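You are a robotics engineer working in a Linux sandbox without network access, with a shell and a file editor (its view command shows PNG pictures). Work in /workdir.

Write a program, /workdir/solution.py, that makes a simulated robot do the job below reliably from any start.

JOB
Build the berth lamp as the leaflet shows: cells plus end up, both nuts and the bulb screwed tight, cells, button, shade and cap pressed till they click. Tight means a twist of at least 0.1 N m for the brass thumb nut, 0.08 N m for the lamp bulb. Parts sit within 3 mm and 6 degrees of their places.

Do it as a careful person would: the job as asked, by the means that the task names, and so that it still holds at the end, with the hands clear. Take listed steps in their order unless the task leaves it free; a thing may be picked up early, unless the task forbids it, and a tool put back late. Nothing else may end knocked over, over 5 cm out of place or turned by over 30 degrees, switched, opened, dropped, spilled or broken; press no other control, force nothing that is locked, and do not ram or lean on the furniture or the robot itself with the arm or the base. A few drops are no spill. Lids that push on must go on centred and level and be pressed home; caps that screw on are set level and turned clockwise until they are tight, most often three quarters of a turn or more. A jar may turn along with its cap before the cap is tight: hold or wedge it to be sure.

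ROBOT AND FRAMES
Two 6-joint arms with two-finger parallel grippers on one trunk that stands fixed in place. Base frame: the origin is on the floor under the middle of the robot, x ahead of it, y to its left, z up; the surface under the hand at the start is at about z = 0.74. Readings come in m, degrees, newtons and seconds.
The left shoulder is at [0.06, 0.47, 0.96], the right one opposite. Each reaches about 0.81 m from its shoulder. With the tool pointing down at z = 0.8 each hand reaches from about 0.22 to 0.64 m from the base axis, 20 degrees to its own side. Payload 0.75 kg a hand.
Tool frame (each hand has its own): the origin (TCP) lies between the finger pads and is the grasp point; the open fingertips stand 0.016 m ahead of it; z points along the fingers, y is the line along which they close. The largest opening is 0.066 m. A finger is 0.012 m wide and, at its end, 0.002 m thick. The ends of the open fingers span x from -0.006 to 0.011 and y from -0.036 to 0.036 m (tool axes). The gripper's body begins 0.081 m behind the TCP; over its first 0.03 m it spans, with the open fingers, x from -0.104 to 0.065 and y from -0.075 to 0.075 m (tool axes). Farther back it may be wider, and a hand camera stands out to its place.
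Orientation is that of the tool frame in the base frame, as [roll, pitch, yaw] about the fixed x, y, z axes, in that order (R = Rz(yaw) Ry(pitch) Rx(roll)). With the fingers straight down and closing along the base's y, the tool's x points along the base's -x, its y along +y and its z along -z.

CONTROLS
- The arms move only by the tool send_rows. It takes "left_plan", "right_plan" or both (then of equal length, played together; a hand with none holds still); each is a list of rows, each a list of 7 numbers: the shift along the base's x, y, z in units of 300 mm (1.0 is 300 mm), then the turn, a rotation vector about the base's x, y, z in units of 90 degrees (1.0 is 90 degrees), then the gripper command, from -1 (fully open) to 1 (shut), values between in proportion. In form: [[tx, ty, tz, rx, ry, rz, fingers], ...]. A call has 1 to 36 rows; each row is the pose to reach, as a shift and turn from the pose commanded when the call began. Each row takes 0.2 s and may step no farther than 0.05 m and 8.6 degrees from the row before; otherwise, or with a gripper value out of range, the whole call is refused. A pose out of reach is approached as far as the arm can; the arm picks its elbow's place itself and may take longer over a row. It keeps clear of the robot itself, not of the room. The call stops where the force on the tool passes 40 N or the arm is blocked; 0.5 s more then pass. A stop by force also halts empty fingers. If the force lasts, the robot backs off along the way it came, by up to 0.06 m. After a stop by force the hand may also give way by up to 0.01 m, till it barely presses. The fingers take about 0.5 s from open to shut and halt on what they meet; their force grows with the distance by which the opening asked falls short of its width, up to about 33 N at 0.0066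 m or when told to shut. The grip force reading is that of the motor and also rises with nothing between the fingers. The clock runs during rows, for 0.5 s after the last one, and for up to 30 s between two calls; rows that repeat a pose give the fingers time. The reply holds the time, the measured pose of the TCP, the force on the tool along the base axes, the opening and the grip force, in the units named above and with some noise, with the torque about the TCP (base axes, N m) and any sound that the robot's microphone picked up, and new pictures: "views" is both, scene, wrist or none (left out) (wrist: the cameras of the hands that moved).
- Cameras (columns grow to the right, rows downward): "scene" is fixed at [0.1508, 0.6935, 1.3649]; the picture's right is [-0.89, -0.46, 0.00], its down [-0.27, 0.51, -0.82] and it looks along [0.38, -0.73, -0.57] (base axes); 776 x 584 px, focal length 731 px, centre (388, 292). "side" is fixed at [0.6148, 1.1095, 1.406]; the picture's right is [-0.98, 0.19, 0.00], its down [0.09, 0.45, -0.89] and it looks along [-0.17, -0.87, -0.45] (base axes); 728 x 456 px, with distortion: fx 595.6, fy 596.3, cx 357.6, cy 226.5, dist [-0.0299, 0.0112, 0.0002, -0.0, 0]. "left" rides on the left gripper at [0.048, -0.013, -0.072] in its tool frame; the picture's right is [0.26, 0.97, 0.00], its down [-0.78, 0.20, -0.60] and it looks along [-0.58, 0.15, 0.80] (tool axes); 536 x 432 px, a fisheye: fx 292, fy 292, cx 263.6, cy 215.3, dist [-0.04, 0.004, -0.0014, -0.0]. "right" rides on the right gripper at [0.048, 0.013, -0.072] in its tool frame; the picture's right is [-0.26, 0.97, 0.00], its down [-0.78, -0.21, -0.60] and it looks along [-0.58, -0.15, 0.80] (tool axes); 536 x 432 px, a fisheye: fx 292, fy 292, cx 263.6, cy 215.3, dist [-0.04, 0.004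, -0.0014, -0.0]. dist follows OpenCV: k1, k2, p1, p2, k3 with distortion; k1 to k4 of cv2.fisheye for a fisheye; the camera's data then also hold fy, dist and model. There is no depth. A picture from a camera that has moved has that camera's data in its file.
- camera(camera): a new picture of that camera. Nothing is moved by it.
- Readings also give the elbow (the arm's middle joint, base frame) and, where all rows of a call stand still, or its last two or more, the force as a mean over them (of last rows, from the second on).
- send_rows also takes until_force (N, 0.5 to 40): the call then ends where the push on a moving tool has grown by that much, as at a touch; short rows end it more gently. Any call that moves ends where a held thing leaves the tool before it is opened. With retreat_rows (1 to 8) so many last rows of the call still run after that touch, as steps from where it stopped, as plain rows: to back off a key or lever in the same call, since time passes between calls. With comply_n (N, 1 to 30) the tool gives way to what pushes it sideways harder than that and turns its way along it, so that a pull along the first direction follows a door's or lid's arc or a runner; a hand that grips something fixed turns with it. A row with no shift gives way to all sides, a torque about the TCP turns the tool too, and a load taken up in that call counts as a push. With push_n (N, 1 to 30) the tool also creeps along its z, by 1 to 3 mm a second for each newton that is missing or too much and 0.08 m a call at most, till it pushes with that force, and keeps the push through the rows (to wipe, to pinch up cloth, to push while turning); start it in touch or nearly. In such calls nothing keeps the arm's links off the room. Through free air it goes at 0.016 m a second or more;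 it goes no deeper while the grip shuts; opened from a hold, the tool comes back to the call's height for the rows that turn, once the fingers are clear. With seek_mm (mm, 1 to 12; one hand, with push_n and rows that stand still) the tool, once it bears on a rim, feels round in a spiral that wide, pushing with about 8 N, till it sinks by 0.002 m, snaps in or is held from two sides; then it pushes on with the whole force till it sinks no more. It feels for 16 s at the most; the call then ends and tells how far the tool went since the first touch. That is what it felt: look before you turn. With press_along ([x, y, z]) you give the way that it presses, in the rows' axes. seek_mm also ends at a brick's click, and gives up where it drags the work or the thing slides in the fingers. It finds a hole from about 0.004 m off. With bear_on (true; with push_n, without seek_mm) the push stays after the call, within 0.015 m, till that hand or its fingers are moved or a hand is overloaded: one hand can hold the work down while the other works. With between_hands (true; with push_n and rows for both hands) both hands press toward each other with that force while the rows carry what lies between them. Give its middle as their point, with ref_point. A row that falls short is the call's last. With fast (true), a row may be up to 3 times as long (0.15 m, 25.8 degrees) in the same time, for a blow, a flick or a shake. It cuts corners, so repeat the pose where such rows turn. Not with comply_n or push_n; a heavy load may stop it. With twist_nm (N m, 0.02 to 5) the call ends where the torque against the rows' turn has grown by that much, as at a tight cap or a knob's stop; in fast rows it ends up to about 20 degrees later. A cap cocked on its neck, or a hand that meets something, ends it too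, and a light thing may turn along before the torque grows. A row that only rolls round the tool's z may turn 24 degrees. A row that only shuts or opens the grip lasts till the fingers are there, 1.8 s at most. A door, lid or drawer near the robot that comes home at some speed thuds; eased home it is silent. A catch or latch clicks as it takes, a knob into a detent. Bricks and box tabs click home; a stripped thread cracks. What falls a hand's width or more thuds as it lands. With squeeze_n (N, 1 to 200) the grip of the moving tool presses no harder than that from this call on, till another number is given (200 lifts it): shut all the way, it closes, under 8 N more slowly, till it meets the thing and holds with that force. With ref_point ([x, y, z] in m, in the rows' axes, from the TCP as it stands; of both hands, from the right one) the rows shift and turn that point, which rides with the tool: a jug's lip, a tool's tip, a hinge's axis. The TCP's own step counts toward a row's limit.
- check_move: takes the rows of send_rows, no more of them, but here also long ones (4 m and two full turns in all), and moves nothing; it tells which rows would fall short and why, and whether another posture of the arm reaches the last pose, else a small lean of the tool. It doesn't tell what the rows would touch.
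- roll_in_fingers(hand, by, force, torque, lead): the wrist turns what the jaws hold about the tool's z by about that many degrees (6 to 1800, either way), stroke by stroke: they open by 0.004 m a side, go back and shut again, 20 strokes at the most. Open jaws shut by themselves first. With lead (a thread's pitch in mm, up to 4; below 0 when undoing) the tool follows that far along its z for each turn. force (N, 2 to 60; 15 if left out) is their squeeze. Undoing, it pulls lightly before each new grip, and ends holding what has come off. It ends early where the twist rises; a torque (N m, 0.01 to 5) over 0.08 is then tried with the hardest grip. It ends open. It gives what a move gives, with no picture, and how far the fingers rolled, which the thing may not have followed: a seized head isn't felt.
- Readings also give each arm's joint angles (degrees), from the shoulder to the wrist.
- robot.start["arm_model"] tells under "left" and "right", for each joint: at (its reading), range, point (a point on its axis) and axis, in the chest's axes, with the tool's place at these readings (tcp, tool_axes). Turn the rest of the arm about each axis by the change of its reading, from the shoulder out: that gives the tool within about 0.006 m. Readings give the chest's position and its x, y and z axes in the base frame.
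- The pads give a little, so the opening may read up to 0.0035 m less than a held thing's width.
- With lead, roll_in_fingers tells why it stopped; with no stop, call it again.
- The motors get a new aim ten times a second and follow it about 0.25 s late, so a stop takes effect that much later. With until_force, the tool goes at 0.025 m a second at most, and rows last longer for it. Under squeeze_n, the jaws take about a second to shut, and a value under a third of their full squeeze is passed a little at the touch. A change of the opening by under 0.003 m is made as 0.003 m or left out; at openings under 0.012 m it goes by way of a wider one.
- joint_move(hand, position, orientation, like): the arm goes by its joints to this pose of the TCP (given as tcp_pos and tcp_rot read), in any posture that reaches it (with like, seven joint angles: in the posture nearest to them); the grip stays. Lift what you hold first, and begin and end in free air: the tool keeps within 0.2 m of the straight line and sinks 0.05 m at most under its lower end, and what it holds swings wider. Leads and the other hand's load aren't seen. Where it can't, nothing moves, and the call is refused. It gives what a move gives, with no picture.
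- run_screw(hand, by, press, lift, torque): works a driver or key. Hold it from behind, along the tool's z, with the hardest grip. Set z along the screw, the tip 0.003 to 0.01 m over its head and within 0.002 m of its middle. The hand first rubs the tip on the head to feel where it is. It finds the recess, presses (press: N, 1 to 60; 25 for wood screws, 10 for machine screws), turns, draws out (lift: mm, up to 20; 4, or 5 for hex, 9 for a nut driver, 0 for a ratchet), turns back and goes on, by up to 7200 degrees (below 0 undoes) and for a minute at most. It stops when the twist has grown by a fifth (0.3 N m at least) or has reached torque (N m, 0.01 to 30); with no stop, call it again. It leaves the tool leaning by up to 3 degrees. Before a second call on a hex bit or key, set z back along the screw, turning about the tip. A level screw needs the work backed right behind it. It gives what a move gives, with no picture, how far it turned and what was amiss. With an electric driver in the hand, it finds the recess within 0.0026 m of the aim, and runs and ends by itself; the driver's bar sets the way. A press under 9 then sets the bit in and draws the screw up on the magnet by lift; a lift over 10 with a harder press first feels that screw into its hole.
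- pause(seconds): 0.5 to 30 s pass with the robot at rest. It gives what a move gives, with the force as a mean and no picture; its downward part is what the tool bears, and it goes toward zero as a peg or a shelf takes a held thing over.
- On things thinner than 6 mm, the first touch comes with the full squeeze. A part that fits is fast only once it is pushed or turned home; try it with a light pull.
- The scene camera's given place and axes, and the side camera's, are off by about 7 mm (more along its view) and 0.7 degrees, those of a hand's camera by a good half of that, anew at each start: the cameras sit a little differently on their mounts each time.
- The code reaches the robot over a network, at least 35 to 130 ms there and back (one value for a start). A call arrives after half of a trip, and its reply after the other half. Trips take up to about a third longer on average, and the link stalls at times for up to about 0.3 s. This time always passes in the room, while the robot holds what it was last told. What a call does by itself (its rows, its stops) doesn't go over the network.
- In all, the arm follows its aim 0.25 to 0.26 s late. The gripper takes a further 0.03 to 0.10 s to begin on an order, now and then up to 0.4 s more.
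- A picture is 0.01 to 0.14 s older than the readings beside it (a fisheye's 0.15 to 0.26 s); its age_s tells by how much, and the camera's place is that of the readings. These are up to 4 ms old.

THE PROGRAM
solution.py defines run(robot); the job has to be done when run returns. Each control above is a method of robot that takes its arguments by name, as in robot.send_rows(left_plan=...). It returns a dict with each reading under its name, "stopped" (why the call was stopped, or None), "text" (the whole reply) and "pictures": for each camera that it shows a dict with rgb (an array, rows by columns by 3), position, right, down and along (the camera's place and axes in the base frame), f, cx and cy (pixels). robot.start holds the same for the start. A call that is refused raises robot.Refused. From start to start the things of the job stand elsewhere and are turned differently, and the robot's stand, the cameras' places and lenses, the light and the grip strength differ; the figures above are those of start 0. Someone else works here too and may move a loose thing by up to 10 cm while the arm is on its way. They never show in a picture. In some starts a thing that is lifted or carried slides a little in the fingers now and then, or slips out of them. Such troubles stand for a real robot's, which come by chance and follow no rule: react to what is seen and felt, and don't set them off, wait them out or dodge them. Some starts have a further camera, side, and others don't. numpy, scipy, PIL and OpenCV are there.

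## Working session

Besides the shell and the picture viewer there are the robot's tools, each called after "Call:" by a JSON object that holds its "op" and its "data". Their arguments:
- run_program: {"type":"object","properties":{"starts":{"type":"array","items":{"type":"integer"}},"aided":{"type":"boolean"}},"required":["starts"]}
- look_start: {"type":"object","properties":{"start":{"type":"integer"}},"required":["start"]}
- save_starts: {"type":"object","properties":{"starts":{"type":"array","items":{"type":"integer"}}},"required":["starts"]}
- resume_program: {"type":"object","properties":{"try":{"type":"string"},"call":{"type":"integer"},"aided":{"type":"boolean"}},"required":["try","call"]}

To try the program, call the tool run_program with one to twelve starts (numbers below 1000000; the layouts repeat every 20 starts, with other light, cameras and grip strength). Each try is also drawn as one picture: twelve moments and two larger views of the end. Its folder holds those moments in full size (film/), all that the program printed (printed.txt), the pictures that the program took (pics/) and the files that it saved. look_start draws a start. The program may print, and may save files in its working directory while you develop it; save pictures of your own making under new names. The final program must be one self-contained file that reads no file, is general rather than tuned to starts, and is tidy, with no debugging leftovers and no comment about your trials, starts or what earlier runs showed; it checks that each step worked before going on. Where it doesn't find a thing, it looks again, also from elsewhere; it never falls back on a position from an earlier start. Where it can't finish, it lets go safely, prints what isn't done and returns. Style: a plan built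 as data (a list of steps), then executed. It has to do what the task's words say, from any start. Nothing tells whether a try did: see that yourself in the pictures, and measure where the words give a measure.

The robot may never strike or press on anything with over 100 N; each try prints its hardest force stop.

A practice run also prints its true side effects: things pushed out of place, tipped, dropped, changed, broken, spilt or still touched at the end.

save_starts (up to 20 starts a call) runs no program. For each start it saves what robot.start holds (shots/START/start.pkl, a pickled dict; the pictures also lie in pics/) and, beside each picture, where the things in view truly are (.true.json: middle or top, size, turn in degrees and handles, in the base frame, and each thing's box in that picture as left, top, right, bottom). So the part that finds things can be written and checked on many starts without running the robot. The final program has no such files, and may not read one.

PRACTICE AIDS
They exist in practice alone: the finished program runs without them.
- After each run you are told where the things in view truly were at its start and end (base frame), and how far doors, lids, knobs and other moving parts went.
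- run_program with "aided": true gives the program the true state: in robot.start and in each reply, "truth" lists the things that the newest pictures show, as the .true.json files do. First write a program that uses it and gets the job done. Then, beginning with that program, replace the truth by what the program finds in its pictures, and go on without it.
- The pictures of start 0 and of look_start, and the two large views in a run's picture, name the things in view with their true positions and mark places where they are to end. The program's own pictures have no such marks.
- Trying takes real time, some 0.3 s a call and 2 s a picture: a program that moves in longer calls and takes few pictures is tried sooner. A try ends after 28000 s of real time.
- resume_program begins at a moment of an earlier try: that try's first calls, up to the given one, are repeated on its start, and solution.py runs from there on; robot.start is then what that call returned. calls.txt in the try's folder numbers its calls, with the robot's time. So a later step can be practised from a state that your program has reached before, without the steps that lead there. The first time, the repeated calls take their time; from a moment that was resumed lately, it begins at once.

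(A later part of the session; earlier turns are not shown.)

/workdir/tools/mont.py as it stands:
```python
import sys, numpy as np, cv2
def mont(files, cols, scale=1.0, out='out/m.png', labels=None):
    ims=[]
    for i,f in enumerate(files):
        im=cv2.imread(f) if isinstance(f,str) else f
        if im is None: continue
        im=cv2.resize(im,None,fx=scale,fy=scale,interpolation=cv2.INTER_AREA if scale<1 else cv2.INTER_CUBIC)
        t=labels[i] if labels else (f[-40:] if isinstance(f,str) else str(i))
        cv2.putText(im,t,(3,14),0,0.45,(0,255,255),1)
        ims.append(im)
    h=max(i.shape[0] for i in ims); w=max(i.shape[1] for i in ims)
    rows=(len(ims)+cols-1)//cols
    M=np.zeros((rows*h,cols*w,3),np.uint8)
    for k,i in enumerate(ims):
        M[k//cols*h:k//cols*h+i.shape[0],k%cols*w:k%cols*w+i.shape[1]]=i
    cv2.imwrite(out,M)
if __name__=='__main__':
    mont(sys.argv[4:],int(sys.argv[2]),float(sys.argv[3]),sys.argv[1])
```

View /workdir/out/m.png

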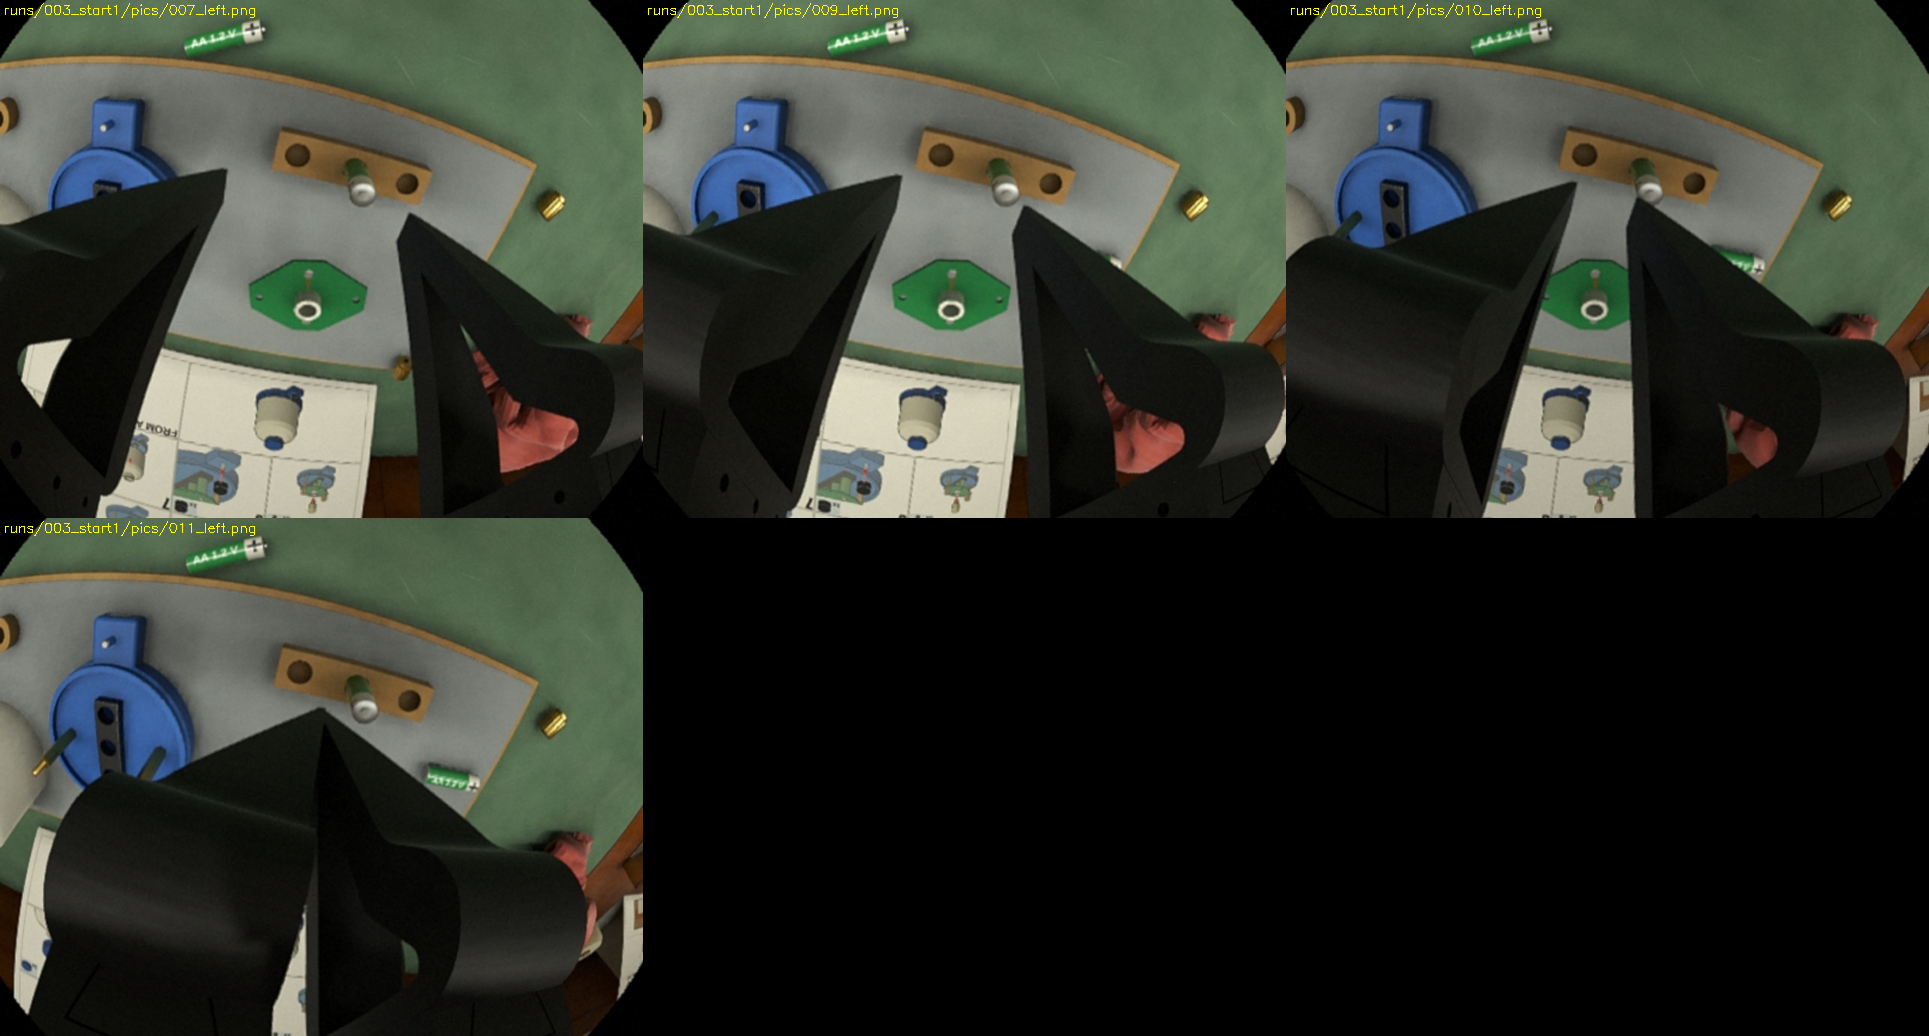

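```bash
cd /workdir; cat > tools/kin0.py <<'E'
import numpy as np, pickle
from scipy.spatial.transform import Rotation as Rot
def Rx(a): c,s=np.cos(a),np.sin(a); return np.array([[1,0,0],[0,c,-s],[0,s,c]])
def Ry(a): c,s=np.cos(a),np.sin(a); return np.array([[c,0,s],[0,1,0],[-s,0,c]])
def Rz(a): c,s=np.cos(a),np.sin(a); return np.array([[c,-s,0],[s,c,0],[0,0,1]])
def fk(side,q):
    s=1 if side=='right' else -1
    q=np.radians(q)
    p=np.array([0.06,-0.47*s,0.96])
    R=Rz(s*q[0])@Ry(q[1])
    p=p+R@[0.06,0,0.3]
    R=R@Ry(q[2])
    p=p+R@[0,0,0.3]
    R=R@Rz(s*q[3])@Ry(q[4])@Rz(s*q[5])
    return p+R@[0,0,0.1997],R
for s in range(20):
    st=pickle.load(open(f'shots/{s}/start.pkl','rb'))
    for side in ('left','right'):
        q=np.delete(st['arm_model'][side]['at'],2)
        p,R=fk(side,q)
        Rr=Rot.from_euler('xyz',st[side+'_tcp_rot'],degrees=True).as_matrix()
        if s<6 or s==15: print(s,side,np.round((p-st[side+'_tcp_pos'])*1000,2),np.round(Rot.from_matrix(R.T@Rr).as_rotvec(degrees=True),2))
    print(s,[(c,p['rgb'].shape[:2],p['f'],p['cx'],p['cy'],p.get('model'),np.round(p.get('dist',[]),3).tolist()) for c,p in st['pictures'].items() if c!='right'], st['pictures']['right']['f'])
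E
python3 tools/kin0.py
python3 - <<'E'
import pickle,numpy as np
from scipy.spatial.transform import Rotation as Rot
for s in range(20):
    st=pickle.load(open(f'/workdir/shots/{s}/start.pkl','rb'))
    o=[]
    for side in ('left','right'):
        R=Rot.from_euler('xyz',st[side+'_tcp_rot'],degrees=True).as_matrix(); p=np.array(st[side+'_tcp_pos']); c=st['pictures'][side]
        o+=[np.round(R.T@(c['position']-p),4),np.round(R.T@c['along'],3)]
    print(s,*o)
E
```

```text
0 left [ 0.18 -0.42 -0.08] [ 0.01 -0.05 -0.08]
0 right [0.16 0.47 0.05] [ 0.02 -0.01  0.02]
0 [('scene', (584, 776), 730.8, 388.0, 292.0, None, []), ('left', (432, 536), 292.0, 263.6, 215.3, 'fisheye', [-0.04, 0.004, -0.001, -0.0]), ('side', (456, 728), 595.6, 357.6, 226.5, 'radial', [-0.03, 0.011, 0.0, -0.0, 0.0])] 292.0
1 left [ 0.35 -0.03 -0.11] [ 0.02 -0.05 -0.07]
1 right [ 0.15  0.5  -0.12] [-0.03 -0.03 -0.  ]
1 [('scene', (584, 776), 802.3, 388.0, 292.0, None, []), ('left', (432, 536), 292.0, 263.6, 215.3, 'fisheye', [-0.04, 0.004, -0.001, -0.0]), ('side', (456, 728), 595.6, 357.6, 226.5, 'radial', [-0.03, 0.011, 0.0, -0.0, 0.0])] 292.0
2 left [ 0.18 -0.16 -0.11] [-0.02 -0.02 -0.04]
2 right [ 0.17  0.49 -0.29] [-0.02 -0.06 -0.  ]
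2 [('scene', (584, 776), 615.0, 388.0, 292.0, None, []), ('left', (432, 536), 292.0, 263.6, 215.3, 'fisheye', [-0.04, 0.004, -0.001, -0.0]), ('side', (456, 728), 595.6, 357.6, 226.5, 'radial', [-0.03, 0.011, 0.0, -0.0, 0.0])] 292.0
3 left [-0.04 -0.43 -0.14] [-0.03 -0.04 -0.02]
3 right [ 0.06  0.29 -0.21] [-0.04 -0.1   0.07]
3 [('scene', (584, 776), 802.3, 388.0, 292.0, None, []), ('left', (432, 536), 292.0, 263.6, 215.3, 'fisheye', [-0.04, 0.004, -0.001, -0.0]), ('side', (456, 728), 509.0, 357.6, 226.5, 'radial', [-0.03, 0.011, 0.0, -0.0, 0.0])] 292.0
4 left [ 0.27 -0.22  0.02] [-0.02 -0.05 -0.02]
4 right [ 0.17  0.24 -0.08] [ 0.04 -0.07  0.01]
4 [('scene', (584, 776), 633.1, 388.0, 292.0, None, []), ('left', (432, 536), 292.0, 263.6, 215.3, 'fisheye', [-0.04, 0.004, -0.001, -0.0]), ('side', (456, 728), 595.6, 357.6, 226.5, 'radial', [-0.03, 0.011, 0.0, -0.0, 0.0])] 292.0
5 left [ 0.28 -0.18  0.06] [-0.03 -0.03 -0.02]
5 right [ 0.31  0.39 -0.23] [ 0.   -0.05  0.05]
5 [('scene', (584, 776), 802.3, 388.0, 292.0, None, []), ('left', (432, 536), 292.0, 263.6, 215.3, 'fisheye', [-0.04, 0.004, -0.001, -0.0]), ('side', (456, 728), 595.6, 357.6, 226.5, 'radial', [-0.03, 0.011, 0.0, -0.0, 0.0])] 292.0
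6 [('scene', (584, 776), 646.7, 388.0, 292.0, None, []), ('left', (432, 536), 292.0, 263.6, 215.3, 'fisheye', [-0.04, 0.004, -0.001, -0.0]), ('side', (456, 728), 595.6, 357.6, 226.5, 'radial', [-0.03, 0.011, 0.0, -0.0, 0.0])] 292.0
7 [('scene', (584, 776), 691.7, 388.0, 292.0, None, []), ('left', (432, 536), 292.0, 263.6, 215.3, 'fisheye', [-0.04, 0.004, -0.001, -0.0]), ('side', (456, 728), 595.6, 357.6, 226.5, 'radial', [-0.03, 0.011, 0.0, -0.0, 0.0])] 292.0
8 [('scene', (584, 776), 698.0, 388.0, 292.0, None, []), ('left', (432, 536), 292.0, 263.6, 215.3, 'fisheye', [-0.04, 0.004, -0.001, -0.0]), ('side', (456, 728), 595.6, 357.6, 226.5, 'radial', [-0.03, 0.011, 0.0, -0.0, 0.0])] 292.0
9 [('scene', (584, 776), 650.5, 388.0, 292.0, None, []), ('left', (432, 536), 292.0, 263.6, 215.3, 'fisheye', [-0.04, 0.004, -0.001, -0.0]), ('side', (456, 728), 595.6, 357.6, 226.5, 'radial', [-0.03, 0.011, 0.0, -0.0, 0.0])] 292.0
10 [('scene', (584, 776), 719.8, 388.0, 292.0, None, []), ('left', (432, 536), 292.0, 263.6, 215.3, 'fisheye', [-0.04, 0.004, -0.001, -0.0]), ('side', (456, 728), 595.6, 357.6, 226.5, 'radial', [-0.03, 0.011, 0.0, -0.0, 0.0])] 292.0
11 [('scene', (584, 776), 642.6, 388.0, 292.0, None, []), ('left', (432, 536), 292.0, 263.6, 215.3, 'fisheye', [-0.04, 0.004, -0.001, -0.0]), ('side', (456, 728), 595.6, 357.6, 226.5, 'radial', [-0.03, 0.011, 0.0, -0.0, 0.0])] 292.0
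12 [('scene', (584, 776), 646.9, 388.0, 292.0, None, []), ('left', (432, 536), 292.0, 263.6, 215.3, 'fisheye', [-0.04, 0.004, -0.001, -0.0]), ('side', (456, 728), 595.6, 357.6, 226.5, 'radial', [-0.03, 0.011, 0.0, -0.0, 0.0])] 292.0
13 [('scene', (584, 776), 802.3, 388.0, 292.0, None, []), ('left', (432, 536), 292.0, 263.6, 215.3, 'fisheye', [-0.04, 0.004, -0.001, -0.0]), ('side', (456, 728), 519.5, 357.6, 226.5, 'radial', [-0.03, 0.011, 0.0, -0.0, 0.0])] 292.0
14 [('scene', (584, 776), 802.3, 388.0, 292.0, None, []), ('left', (432, 536), 292.0, 263.6, 215.3, 'fisheye', [-0.04, 0.004, -0.001, -0.0]), ('side', (456, 728), 595.6, 357.6, 226.5, 'radial', [-0.03, 0.011, 0.0, -0.0, 0.0])] 292.0
15 left [0.41 0.13 0.14] [-0.05 -0.09 -0.08]
15 right [ 0.07  0.31 -0.17] [ 0.03 -0.06  0.05]
15 [('scene', (584, 776), 802.3, 388.0, 292.0, None, []), ('left', (432, 536), 292.0, 263.6, 215.3, 'fisheye', [-0.04, 0.004, -0.001, -0.0]), ('side', (456, 728), 595.6, 357.6, 226.5, 'radial', [-0.03, 0.011, 0.0, -0.0, 0.0])] 292.0
16 [('scene', (584, 776), 774.4, 388.0, 292.0, None, []), ('left', (432, 536), 292.0, 263.6, 215.3, 'fisheye', [-0.04, 0.004, -0.001, -0.0]), ('side', (456, 728), 595.6, 357.6, 226.5, 'radial', [-0.03, 0.011, 0.0, -0.0, 0.0])] 292.0
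17 [('scene', (584, 776), 693.6, 388.0, 292.0, None, []), ('left', (432, 536), 292.0, 263.6, 215.3, 'fisheye', [-0.04, 0.004, -0.001, -0.0]), ('side', (456, 728), 595.6, 357.6, 226.5, 'radial', [-0.03, 0.011, 0.0, -0.0, 0.0])] 292.0
18 [('scene', (584, 776), 802.3, 388.0, 292.0, None, []), ('left', (432, 536), 292.0, 263.6, 215.3, 'fisheye', [-0.04, 0.004, -0.001, -0.0]), ('side', (456, 728), 595.6, 357.6, 226.5, 'radial', [-0.03, 0.011, 0.0, -0.0, 0.0])] 292.0
19 [('scene', (584, 776), 802.3, 388.0, 292.0, None, []), ('left', (432, 536), 292.0, 263.6, 215.3, 'fisheye', [-0.04, 0.004, -0.001, -0.0]), ('side', (456, 728), 580.4, 357.6, 226.5, 'radial', [-0.03, 0.011, 0.0, -0.0, 0.0])] 292.0
0 [ 0.0487 -0.0128 -0.072 ] [-0.577  0.154  0.802] [ 0.049   0.0132 -0.0721] [-0.578 -0.151  0.802]
1 [ 0.0479 -0.0125 -0.0721] [-0.576  0.152  0.803] [ 0.048   0.0132 -0.072 ] [-0.577 -0.154  0.802]
2 [ 0.0478 -0.0126 -0.072 ] [-0.577  0.153  0.802] [ 0.0479  0.0129 -0.072 ] [-0.577 -0.153  0.802]
3 [ 0.0488 -0.0131 -0.0722] [-0.576  0.154  0.803] [ 0.0486  0.0126 -0.0721] [-0.576 -0.152  0.803]
4 [ 0.0483 -0.0122 -0.0721] [-0.578  0.152  0.802] [ 0.0484  0.0133 -0.0719] [-0.577 -0.153  0.802]
5 [ 0.0484 -0.0124 -0.072 ] [-0.576  0.153  0.803] [ 0.0482  0.0131 -0.0719] [-0.576 -0.152  0.803]
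6 [ 0.0484 -0.0122 -0.0721] [-0.576  0.154  0.803] [ 0.0482  0.0131 -0.0721] [-0.577 -0.152  0.803]
7 [ 0.0486 -0.0125 -0.0722] [-0.577  0.153  0.802] [ 0.0487  0.0129 -0.0721] [-0.577 -0.154  0.802]
8 [ 0.0488 -0.0127 -0.0722] [-0.577  0.153  0.802] [ 0.0486  0.0133 -0.0724] [-0.577 -0.153  0.802]
9 [ 0.0486 -0.0128 -0.0722] [-0.575  0.153  0.804] [ 0.0487  0.0127 -0.0726] [-0.576 -0.152  0.804]
10 [ 0.0482 -0.0136 -0.0719] [-0.577  0.151  0.803] [ 0.048   0.0123 -0.072 ] [-0.576 -0.155  0.803]
11 [ 0.0488 -0.013  -0.0723] [-0.577  0.152  0.803] [ 0.0488  0.0127 -0.0722] [-0.577 -0.153  0.802]
12 [ 0.0483 -0.013  -0.0719] [-0.577  0.155  0.802] [ 0.0485  0.0127 -0.0722] [-0.578 -0.151  0.802]
13 [ 0.0479 -0.0134 -0.0722] [-0.575  0.153  0.804] [ 0.0482  0.0125 -0.0722] [-0.576 -0.152  0.803]
14 [ 0.0484 -0.0122 -0.0718] [-0.577  0.153  0.802] [ 0.0485  0.013  -0.0719] [-0.577 -0.153  0.803]
15 [ 0.0488 -0.0126 -0.0722] [-0.577  0.15   0.803] [ 0.0486  0.013  -0.0721] [-0.577 -0.154  0.802]
16 [ 0.0479 -0.0128 -0.0721] [-0.577  0.152  0.803] [ 0.0477  0.0128 -0.0722] [-0.576 -0.154  0.803]
17 [ 0.0486 -0.0123 -0.0719] [-0.576  0.153  0.803] [ 0.0486  0.0135 -0.0722] [-0.576 -0.154  0.803]
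18 [ 0.0485 -0.0132 -0.0721] [-0.576  0.153  0.803] [ 0.0483  0.0122 -0.0723] [-0.576 -0.152  0.803]
19 [ 0.0481 -0.0124 -0.0723] [-0.579  0.151  0.801] [ 0.048   0.0129 -0.0721] [-0.578 -0.153  0.801]
```

```bash
cd /workdir; mkdir -p src exp; cat > src/k0.py <<'E'
import pickle, time
import numpy as np
import cv2
from scipy.spatial.transform import Rotation as Rot

LIMITS = np.radians([[-175, 175], [-104, 70], [2, 178], [-175, 175], [-105, 126], [-175, 175]])
UPPER = np.array([0.05955, 0, 0.3])
FORE, HAND = 0.3, 0.199744
def Rx(a): c,s=np.cos(a),np.sin(a); return np.array([[1,0,0],[0,c,-s],[0,s,c]])
def Ry(a): c,s=np.cos(a),np.sin(a); return np.array([[c,0,s],[0,1,0],[-s,0,c]])
def Rz(a): c,s=np.cos(a),np.sin(a); return np.array([[c,-s,0],[s,c,0],[0,0,1]])
SGN = {'right': 1, 'left': -1}
def shoulder(side): return np.array([0.06, -0.47 * SGN[side], 0.96])
def fk(side, q):
    s = SGN[side]
    R = Rz(s*q[0]) @ Ry(q[1])
    p = shoulder(side) + R @ UPPER
    R = R @ Ry(q[2])
    p = p + R[:, 2] * FORE
    R = R @ Rz(s*q[3]) @ Ry(q[4]) @ Rz(s*q[5])
    return p + R[:, 2] * HAND, R
def wrap(a): return (a + np.pi) % (2*np.pi) - np.pi
def ik(side, p, R, flip=False):
    s = SGN[side]
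    w = p - R[:, 2] * HAND - shoulder(side)
    az = np.arctan2(w[1], w[0]); d = np.linalg.norm(w); L = np.linalg.norm(UPPER); off = np.arctan2(UPPER[0], UPPER[2])
    c = (d*d - L*L - FORE*FORE) / (2*L*FORE)
    if abs(c) > 1: return None
    bend = np.arccos(c)
    q1 = np.arctan2(np.hypot(w[0], w[1]), w[2]) - np.arctan2(FORE*np.sin(bend), L + FORE*np.cos(bend)) - off
    q2 = bend + off
    M = (Rz(az) @ Ry(q1 + q2)).T @ R
    b = np.arccos(np.clip(M[2, 2], -1, 1)); a = np.arctan2(M[1, 2], M[0, 2]); g = np.arctan2(M[2, 1], -M[2, 0])
    if flip: a, b, g = wrap(a + np.pi), -b, wrap(g + np.pi)
    return np.array([s*az, q1, q2, s*a, b, s*g])
DOWN = np.diag([-1., 1, -1])
def tool(yaw=0, lean=0, az=0):
    """yaw about the vertical, then the fingers lean toward azimuth az (degrees)"""
    a = np.radians(az)
    return Rot.from_rotvec(np.radians(lean) * np.array([np.sin(a), -np.cos(a), 0])).as_matrix() @ Rz(np.radians(yaw)) @ DOWN
def rv(R): return Rot.from_matrix(R).as_rotvec()
def ex(v): return Rot.from_rotvec(v).as_matrix()

class Bot:
    def __init__(s, robot):
        s.robot = robot; s.log = []; s.grip = {'left': -1, 'right': -1}
        s.take(robot.start, 'start', {})
        s.cmd = {h: s.pose(h) for h in SGN}
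    def take(s, r, name, args):
        if 'left_tcp_pos' in r: s.r = r
        e = {k: v for k, v in r.items() if k not in ('pictures', 'text')}
        e['pictures'] = {c: {k: (cv2.imencode('.png', v[:, :, ::-1])[1] if k == 'rgb' else v) for k, v in p.items()} for c, p in r['pictures'].items()}
        e['call'] = name; e['args'] = args; e['cmd'] = dict(getattr(s, 'cmd', {})); e['wall'] = time.time()
        s.log.append(e)
        return r
    def save(s): pickle.dump(s.log, open('log.pkl', 'wb'))
    def call(s, name, **a): return s.take(getattr(s.robot, name)(**a), name, a)
    def pose(s, h): return np.array(s.r[h + '_tcp_pos']), Rot.from_euler('xyz', s.r[h + '_tcp_rot'], degrees=True).as_matrix()
    def q(s, h): return np.radians(np.delete(s.r[h + '_joint angles'], 2))
    def path(s, h, poses, grip=None, **kw):
        if grip is not None: s.grip[h] = grip
        for i in range(0, len(poses), 36):
            p0, R0 = s.cmd[h]
            rows = [[*((p - p0) / 0.3), *(rv(R @ R0.T) / (np.pi / 2)), s.grip[h]] for p, R in poses[i:i + 36]]
            s.cmd[h] = poses[i:i + 36][-1]
            r = s.call('send_rows', **{h + '_plan': np.array(rows).tolist()}, views='none', **kw)
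            if r['stopped']:
                print('STOP', h, r['stopped']); s.cmd[h] = s.pose(h); break
        return r
    def go(s, h, p, R=None, grip=None, step=0.045, hold=0, **kw):
        p0, R0 = s.cmd[h]; p = np.array(p, float); R = R0 if R is None else R
        w = rv(R @ R0.T)
        n = int(max(1, np.ceil(np.linalg.norm(p - p0) / step), np.ceil(np.degrees(np.linalg.norm(w)) / 8.2)))
        return s.path(h, [(p0 + (p - p0) * t, ex(w * t) @ R0) for t in np.minimum(1, np.arange(1, n + 1 + hold) / n)], grip, **kw)
    def pic(s, c): return s.call('camera', camera=c)['pictures'][c]
    def show(s, h, tag=''):
        r = s.r; print(tag, h, r['time_s'], r[h+'_tcp_pos'], r[h+'_tcp_rot'], 'F', r[h+'_contact_force'], 'gap', r[h+'_finger_gap'], r[h+'_grip_force'], {k: v for k, v in r.items() if not k.startswith(('left_', 'right_', 'chest', 'left joints', 'right joints', 'truth', 'text', 'pictures', 'time_s', 'arm_model')) and v is not None})
E
cat > exp/e2.py <<'E'

def run(robot):
    b = Bot(robot)
    try:
        body(b)
    finally:
        b.save()

def body(b):
    T = {t['name']: t for t in b.r['truth']}
    fx, fy = T['lamp foot']['centre'][:2]; fx += 0.015
    def view(h, target, dist, yaw, lean, az):
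        R = tool(yaw, lean, az)
        cam = np.array([0.0484, -0.0128 * (1 if h == 'left' else -1), -0.072])
        d = np.array([-0.25, 0, 1.0]); d /= np.linalg.norm(d)
        p = np.array(target) - R @ (cam + d * dist)
        q = ik(h, p, R)
        if q is None or (q < LIMITS[:, 0]).any() or (q > LIMITS[:, 1] - 0.05).any():
            print('unreachable', h, target, yaw, lean, az, q); return
        b.go(h, p, R, hold=2)
        b.show(h); b.pic(h)
    b.go('right', [0.30, -0.35, 1.02], tool(0))
    F = [fx, fy, 0.775]
    for a in [(F, 0.25, 0, 20, -40), (F, 0.17, 0, 25, -40), (F, 0.17, -40, 30, -40), (F, 0.17, -90, 30, -40), (F, 0.17, -40, 45, -40), (F, 0.17, -90, 45, -90), (F, 0.17, 0, 45, 0),
              (F, 0.17, 45, 30, -30), ([fx - 0.08, fy, 0.775], 0.14, -40, 25, -40),
              ([0.473, fy + 0.16, 0.77], 0.16, 0, 0, 0), ([0.473, fy + 0.16, 0.77], 0.16, -60, 30, -60), ([0.473, fy + 0.16, 0.77], 0.16, 60, 10, 60),
              ([0.593, fy + 0.16, 0.755], 0.14, 0, 10, -30), ([0.593, fy + 0.16, 0.755], 0.14, -60, 35, -40),
              ([0.526, 0.288, 0.759], 0.13, 0, 0, 0), ([0.526, 0.288, 0.759], 0.13, -90, 0, 0),
              ([0.455, 0.366, 0.749], 0.125, 0, 0, 0), ([0.455, 0.366, 0.749], 0.125, 64, 25, 64), ([0.455, 0.366, 0.749], 0.125, -116, 25, -116),
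              ([0.5, 0.2, 0.76], 0.35, 0, 0, 0)]:
        view('left', *a)
    b.go('left', [0.30, 0.35, 1.02], tool(0))
    for a in [([0.45, -0.2, 0.76], 0.35, 0, 0, 0), ([0.45, -0.226, 0.764], 0.135, 0, 0, 0), ([0.45, -0.226, 0.764], 0.135, 43, 25, 43), ([0.463, -0.302, 0.75], 0.135, 0, 25, 0),
              ([0.394, -0.165, 0.748], 0.125, 0, 0, 0), ([0.394, -0.165, 0.748], 0.125, 30, 30, 30), ([0.473, -0.11, 0.76], 0.14, 10, 10, 10),
              ([0.598, -0.12, 0.86], 0.18, 30, 40, 30), (F, 0.25, 40, 30, 40), (F, 0.18, 20, 40, 20)]:
        view('right', *a)
    b.go('right', [0.30, -0.35, 1.02], tool(0))
    # try to lift the foot by its tab
    R = tool(0, 15, 0)
    b.go('left', [fx - 0.085, fy, 0.85], R, hold=2); b.pic('left')
    b.go('left', [fx - 0.080, fy, 0.772], R, step=0.01, hold=2); b.show('left'); b.pic('left')
    b.go('left', b.cmd['left'][0], grip=1, hold=5); b.show('left'); b.pic('left')
    b.go('left', b.cmd['left'][0] + [-0.012, 0, 0.0], step=0.003, hold=2); b.show('left'); b.pic('scene')
    print([t for t in b.r['truth'] if 'foot' in t['name'] or 'board' in t['name']])
    b.go('left', b.cmd['left'][0] + [0, 0, 0.025], step=0.003, hold=2); b.show('left'); b.pic('scene'); b.pic('left')
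    print([t for t in b.r['truth'] if 'foot' in t['name'] or 'board' in t['name']])
E
cat src/k0.py exp/e2.py > solution.py
```

```text
(no output)
```

Call:
{"op": "run_program", "data": {"starts": [1], "aided": true}}

```text
start 1: the program ran to its end; ended at 102 s after 74 calls; force stops 0; side effects: lamp foot is still touched; picture: runs/004_start1/film.png
truly, at the start (base frame, m): contact plate middle [0.593, 0.19, 0.76], turned -78.0 degrees; green cell middle [0.526, 0.288, 0.759], turned -2.0 degrees; green cell middle [0.473, 0.19, 0.78], turned -90.0 degrees; green cell middle [0.411, 0.092, 0.747], turned -158.0 degrees; brass thumb nut middle [0.455, 0.366, 0.749], turned 154.0 degrees; brass thumb nut middle [0.659, 0.306, 0.761], turned -163.0 degrees; lamp bulb middle [0.45, -0.226, 0.764], turned 133.0 degrees; dimmer button middle [0.394, -0.165, 0.748], turned 81.0 degrees; lamp shade middle [0.598, -0.12, 0.815], turned -90.0 degrees; shade cap middle [0.463, -0.302, 0.75], turned 94.0 degrees; lamp foot middle [0.533, 0.03, 0.789], turned -90.0 degrees; lamp parts board middle [0.553, 0.03, 0.753], turned -90.0 degrees; red t-shirt middle [0.676, 0.487, 0.784], its own corners (two of the hem, then the upper outer ends) [[0.77, 0.496, 0.743], [0.666, 0.468, 0.742], [0.757, 0.616, 0.752], [0.745, 0.428, 0.741]], the middle of its top edge [0.566, 0.52, 0.745], 12% lying open
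truly, at the end (base frame, m): contact plate middle [0.593, 0.19, 0.76], turned -78.0 degrees; green cell middle [0.526, 0.288, 0.759], turned -177.0 degrees; green cell middle [0.473, 0.19, 0.78], turned -90.0 degrees; green cell middle [0.411, 0.092, 0.747], turned -158.0 degrees; brass thumb nut middle [0.455, 0.366, 0.749], turned 154.0 degrees; brass thumb nut middle [0.659, 0.306, 0.761], turned -88.0 degrees; lamp bulb middle [0.45, -0.225, 0.765], turned -167.0 degrees; dimmer button middle [0.394, -0.165, 0.748], turned 81.0 degrees; lamp shade middle [0.598, -0.12, 0.815], turned -90.0 degrees; shade cap middle [0.463, -0.302, 0.75], turned 94.0 degrees; lamp foot middle [0.522, 0.04, 0.79], turned -91.0 degrees; lamp parts board middle [0.553, 0.03, 0.753], turned -90.0 degrees; lamp leaflet middle [0.811, 0.091, 0.873], turned -90.0 degrees
.0661 0.0 {}
 left 43.4 [0.5391, 0.3011, 0.8144] [-179.8, 0.2, 179.6] F [-9.3, 4.2, 1.4] gap 0.0661 0.0 {}
 left 46.8 [0.5368, 0.2733, 0.8141] [-178.8, 0.5, 90.4] F [-9.4, 4.2, 1.7] gap 0.0661 0.0 {}
 left 50.1 [0.4667, 0.3793, 0.7882] [-180.0, -1.7, 179.6] F [8.2, -2.2, -4.0] gap 0.0661 0.0 {}
 left 53.0 [0.4373, 0.3697, 0.8022] [179.5, 25.9, -116.5] F [-4.0, 2.6, 0.0] gap 0.0661 0.2 {}
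 left 58.6 [0.4658, 0.3662, 0.8045] [-178.6, 26.1, 64.8] F [-4.8, -0.4, 1.4] gap 0.0661 0.0 {}
 left 62.7 [0.4633, 0.2145, 1.029] [-179.9, 0.3, 179.9] F [-7.9, 5.7, -3.3] gap 0.0661 0.1 {}
 right 66.3 [0.4115, -0.2155, 1.0319] [179.4, 0.0, 179.9] F [-8.2, -5.7, -3.4] gap 0.0661 0.1 {}
 right 68.4 [0.4641, -0.2393, 0.8303] [179.3, 0.3, 180.0] F [1.4, 1.3, 3.1] gap 0.0661 0.0 {}
 right 71.2 [0.4447, -0.2444, 0.8163] [178.2, 23.3, -137.2] F [6.9, 4.3, -2.9] gap 0.0661 0.0 {}
 right 73.5 [0.4487, -0.3164, 0.8068] [179.6, 24.3, -179.7] F [5.7, 3.3, -4.0] gap 0.0661 0.0 {}
 right 75.5 [0.407, -0.1815, 0.802] [179.4, 0.1, 179.8] F [-8.0, -5.7, 1.1] gap 0.0661 0.0 {}
 right 77.8 [0.3894, -0.1862, 0.793] [179.5, 28.3, -150.1] F [5.5, 4.5, -4.8] gap 0.0661 0.1 {}
 right 79.8 [0.4732, -0.1246, 0.8292] [179.6, 9.9, -169.5] F [-7.8, -7.5, 0.7] gap 0.0661 0.0 {}
 right 82.0 [0.5473, -0.1619, 0.9246] [179.0, 37.6, -149.9] F [9.3, 7.1, -1.7] gap 0.0661 0.0 {}
 right 83.9 [0.4807, -0.0441, 0.9179] [179.0, 30.0, -139.9] F [-8.2, -8.4, -0.3] gap 0.0661 0.0 {}
 right 85.7 [0.4927, -0.008, 0.8582] [179.4, 39.6, -160.0] F [-4.4, -6.0, 1.9] gap 0.0661 0.2 {}
 left 94.0 [0.4648, 0.0309, 0.7741] [-179.9, 15.6, 179.8] F [-1.3, 1.6, 2.8] gap 0.0661 0.1 {}
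 left 96.1 [0.464, 0.0301, 0.7734] [-179.9, 15.3, 179.7] F [-5.7, 5.7, 5.0] gap 0.036 33.0 {}
 left 98.3 [0.462, 0.0312, 0.7735] [-179.9, 16.5, 179.1] F [14.5, -14.6, 4.7] gap 0.0358 32.4 {}
[{'name': 'lamp foot', 'centre': [0.531, 0.034, 0.789], 'size': [0.124, 0.154, 0.073], 'yaw': -92.0, 'tilt': 0, 'foot_top_z': [0.752, 0.825]}, {'name': 'lamp parts board', 'centre': [0.553, 0.03, 0.753], 'size': [0.6, 0.25, 0.026], 'yaw': -90.0, 'tilt': 0, 'foot_top_z': [0.74, 0.766]}]
 left 101.2 [0.4532, 0.0362, 0.7757] [178.5, 14.5, 179.5] F [5.4, -4.9, -5.5] gap 0.0358 32.8 {}
[{'name': 'lamp foot', 'centre': [0.522, 0.04, 0.79], 'size': [0.124, 0.154, 0.073], 'yaw': -91.0, 'tilt': 1, 'foot_top_z': [0.751, 0.829]}, {'name': 'lamp parts board', 'centre': [0.553, 0.03, 0.753], 'size': [0.6, 0.25, 0.026], 'yaw': -90.0, 'tilt': 0, 'foot_top_z': [0.74, 0.766]}]
```

```bash
cd /workdir; grep -c . runs/004_start1/printed.txt; grep unreach runs/004_start1/printed.txt; ls runs/004_start1/pics/*.png | tr '\n' ' '; cd runs/004_start1/pics; python3 /workdir/tools/mont.py /workdir/out/m.png 4 0.92 $(ls *left.png | sed -n 2,13p);  python3 /workdir/tools/mont.py /workdir/out/m2.png 4 0.92 $(ls *left.png | sed -n 15,20p) $(ls *right.png | sed -n 3,8p)
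```

```text
36
runs/004_start1/pics/000_left.png runs/004_start1/pics/000_right.png runs/004_start1/pics/000_scene.png runs/004_start1/pics/000_side.png runs/004_start1/pics/003_left.png runs/004_start1/pics/006_left.png runs/004_start1/pics/008_left.png runs/004_start1/pics/010_left.png runs/004_start1/pics/013_left.png runs/004_start1/pics/015_left.png runs/004_start1/pics/018_left.png runs/004_start1/pics/020_left.png runs/004_start1/pics/023_left.png runs/004_start1/pics/025_left.png runs/004_start1/pics/028_left.png runs/004_start1/pics/030_left.png runs/004_start1/pics/033_left.png runs/004_start1/pics/035_left.png runs/004_start1/pics/038_left.png runs/004_start1/pics/040_left.png runs/004_start1/pics/043_left.png runs/004_start1/pics/045_left.png runs/004_start1/pics/048_left.png runs/004_start1/pics/050_left.png runs/004_start1/pics/054_right.png runs/004_start1/pics/056_right.png runs/004_start1/pics/059_right.png runs/004_start1/pics/061_right.png runs/004_start1/pics/063_right.png runs/004_start1/pics/066_right.png runs/004_start1/pics/068_right.png runs/004_start1/pics/070_right.png runs/004_start1/pics/073_right.png runs/004_start1/pics/075_right.png runs/004_start1/pics/079_left.png runs/004_start1/pics/081_left.png runs/004_start1/pics/083_left.png runs/004_start1/pics/086_scene.png runs/004_start1/pics/088_scene.png runs/004_start1/pics/089_left.png 
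```

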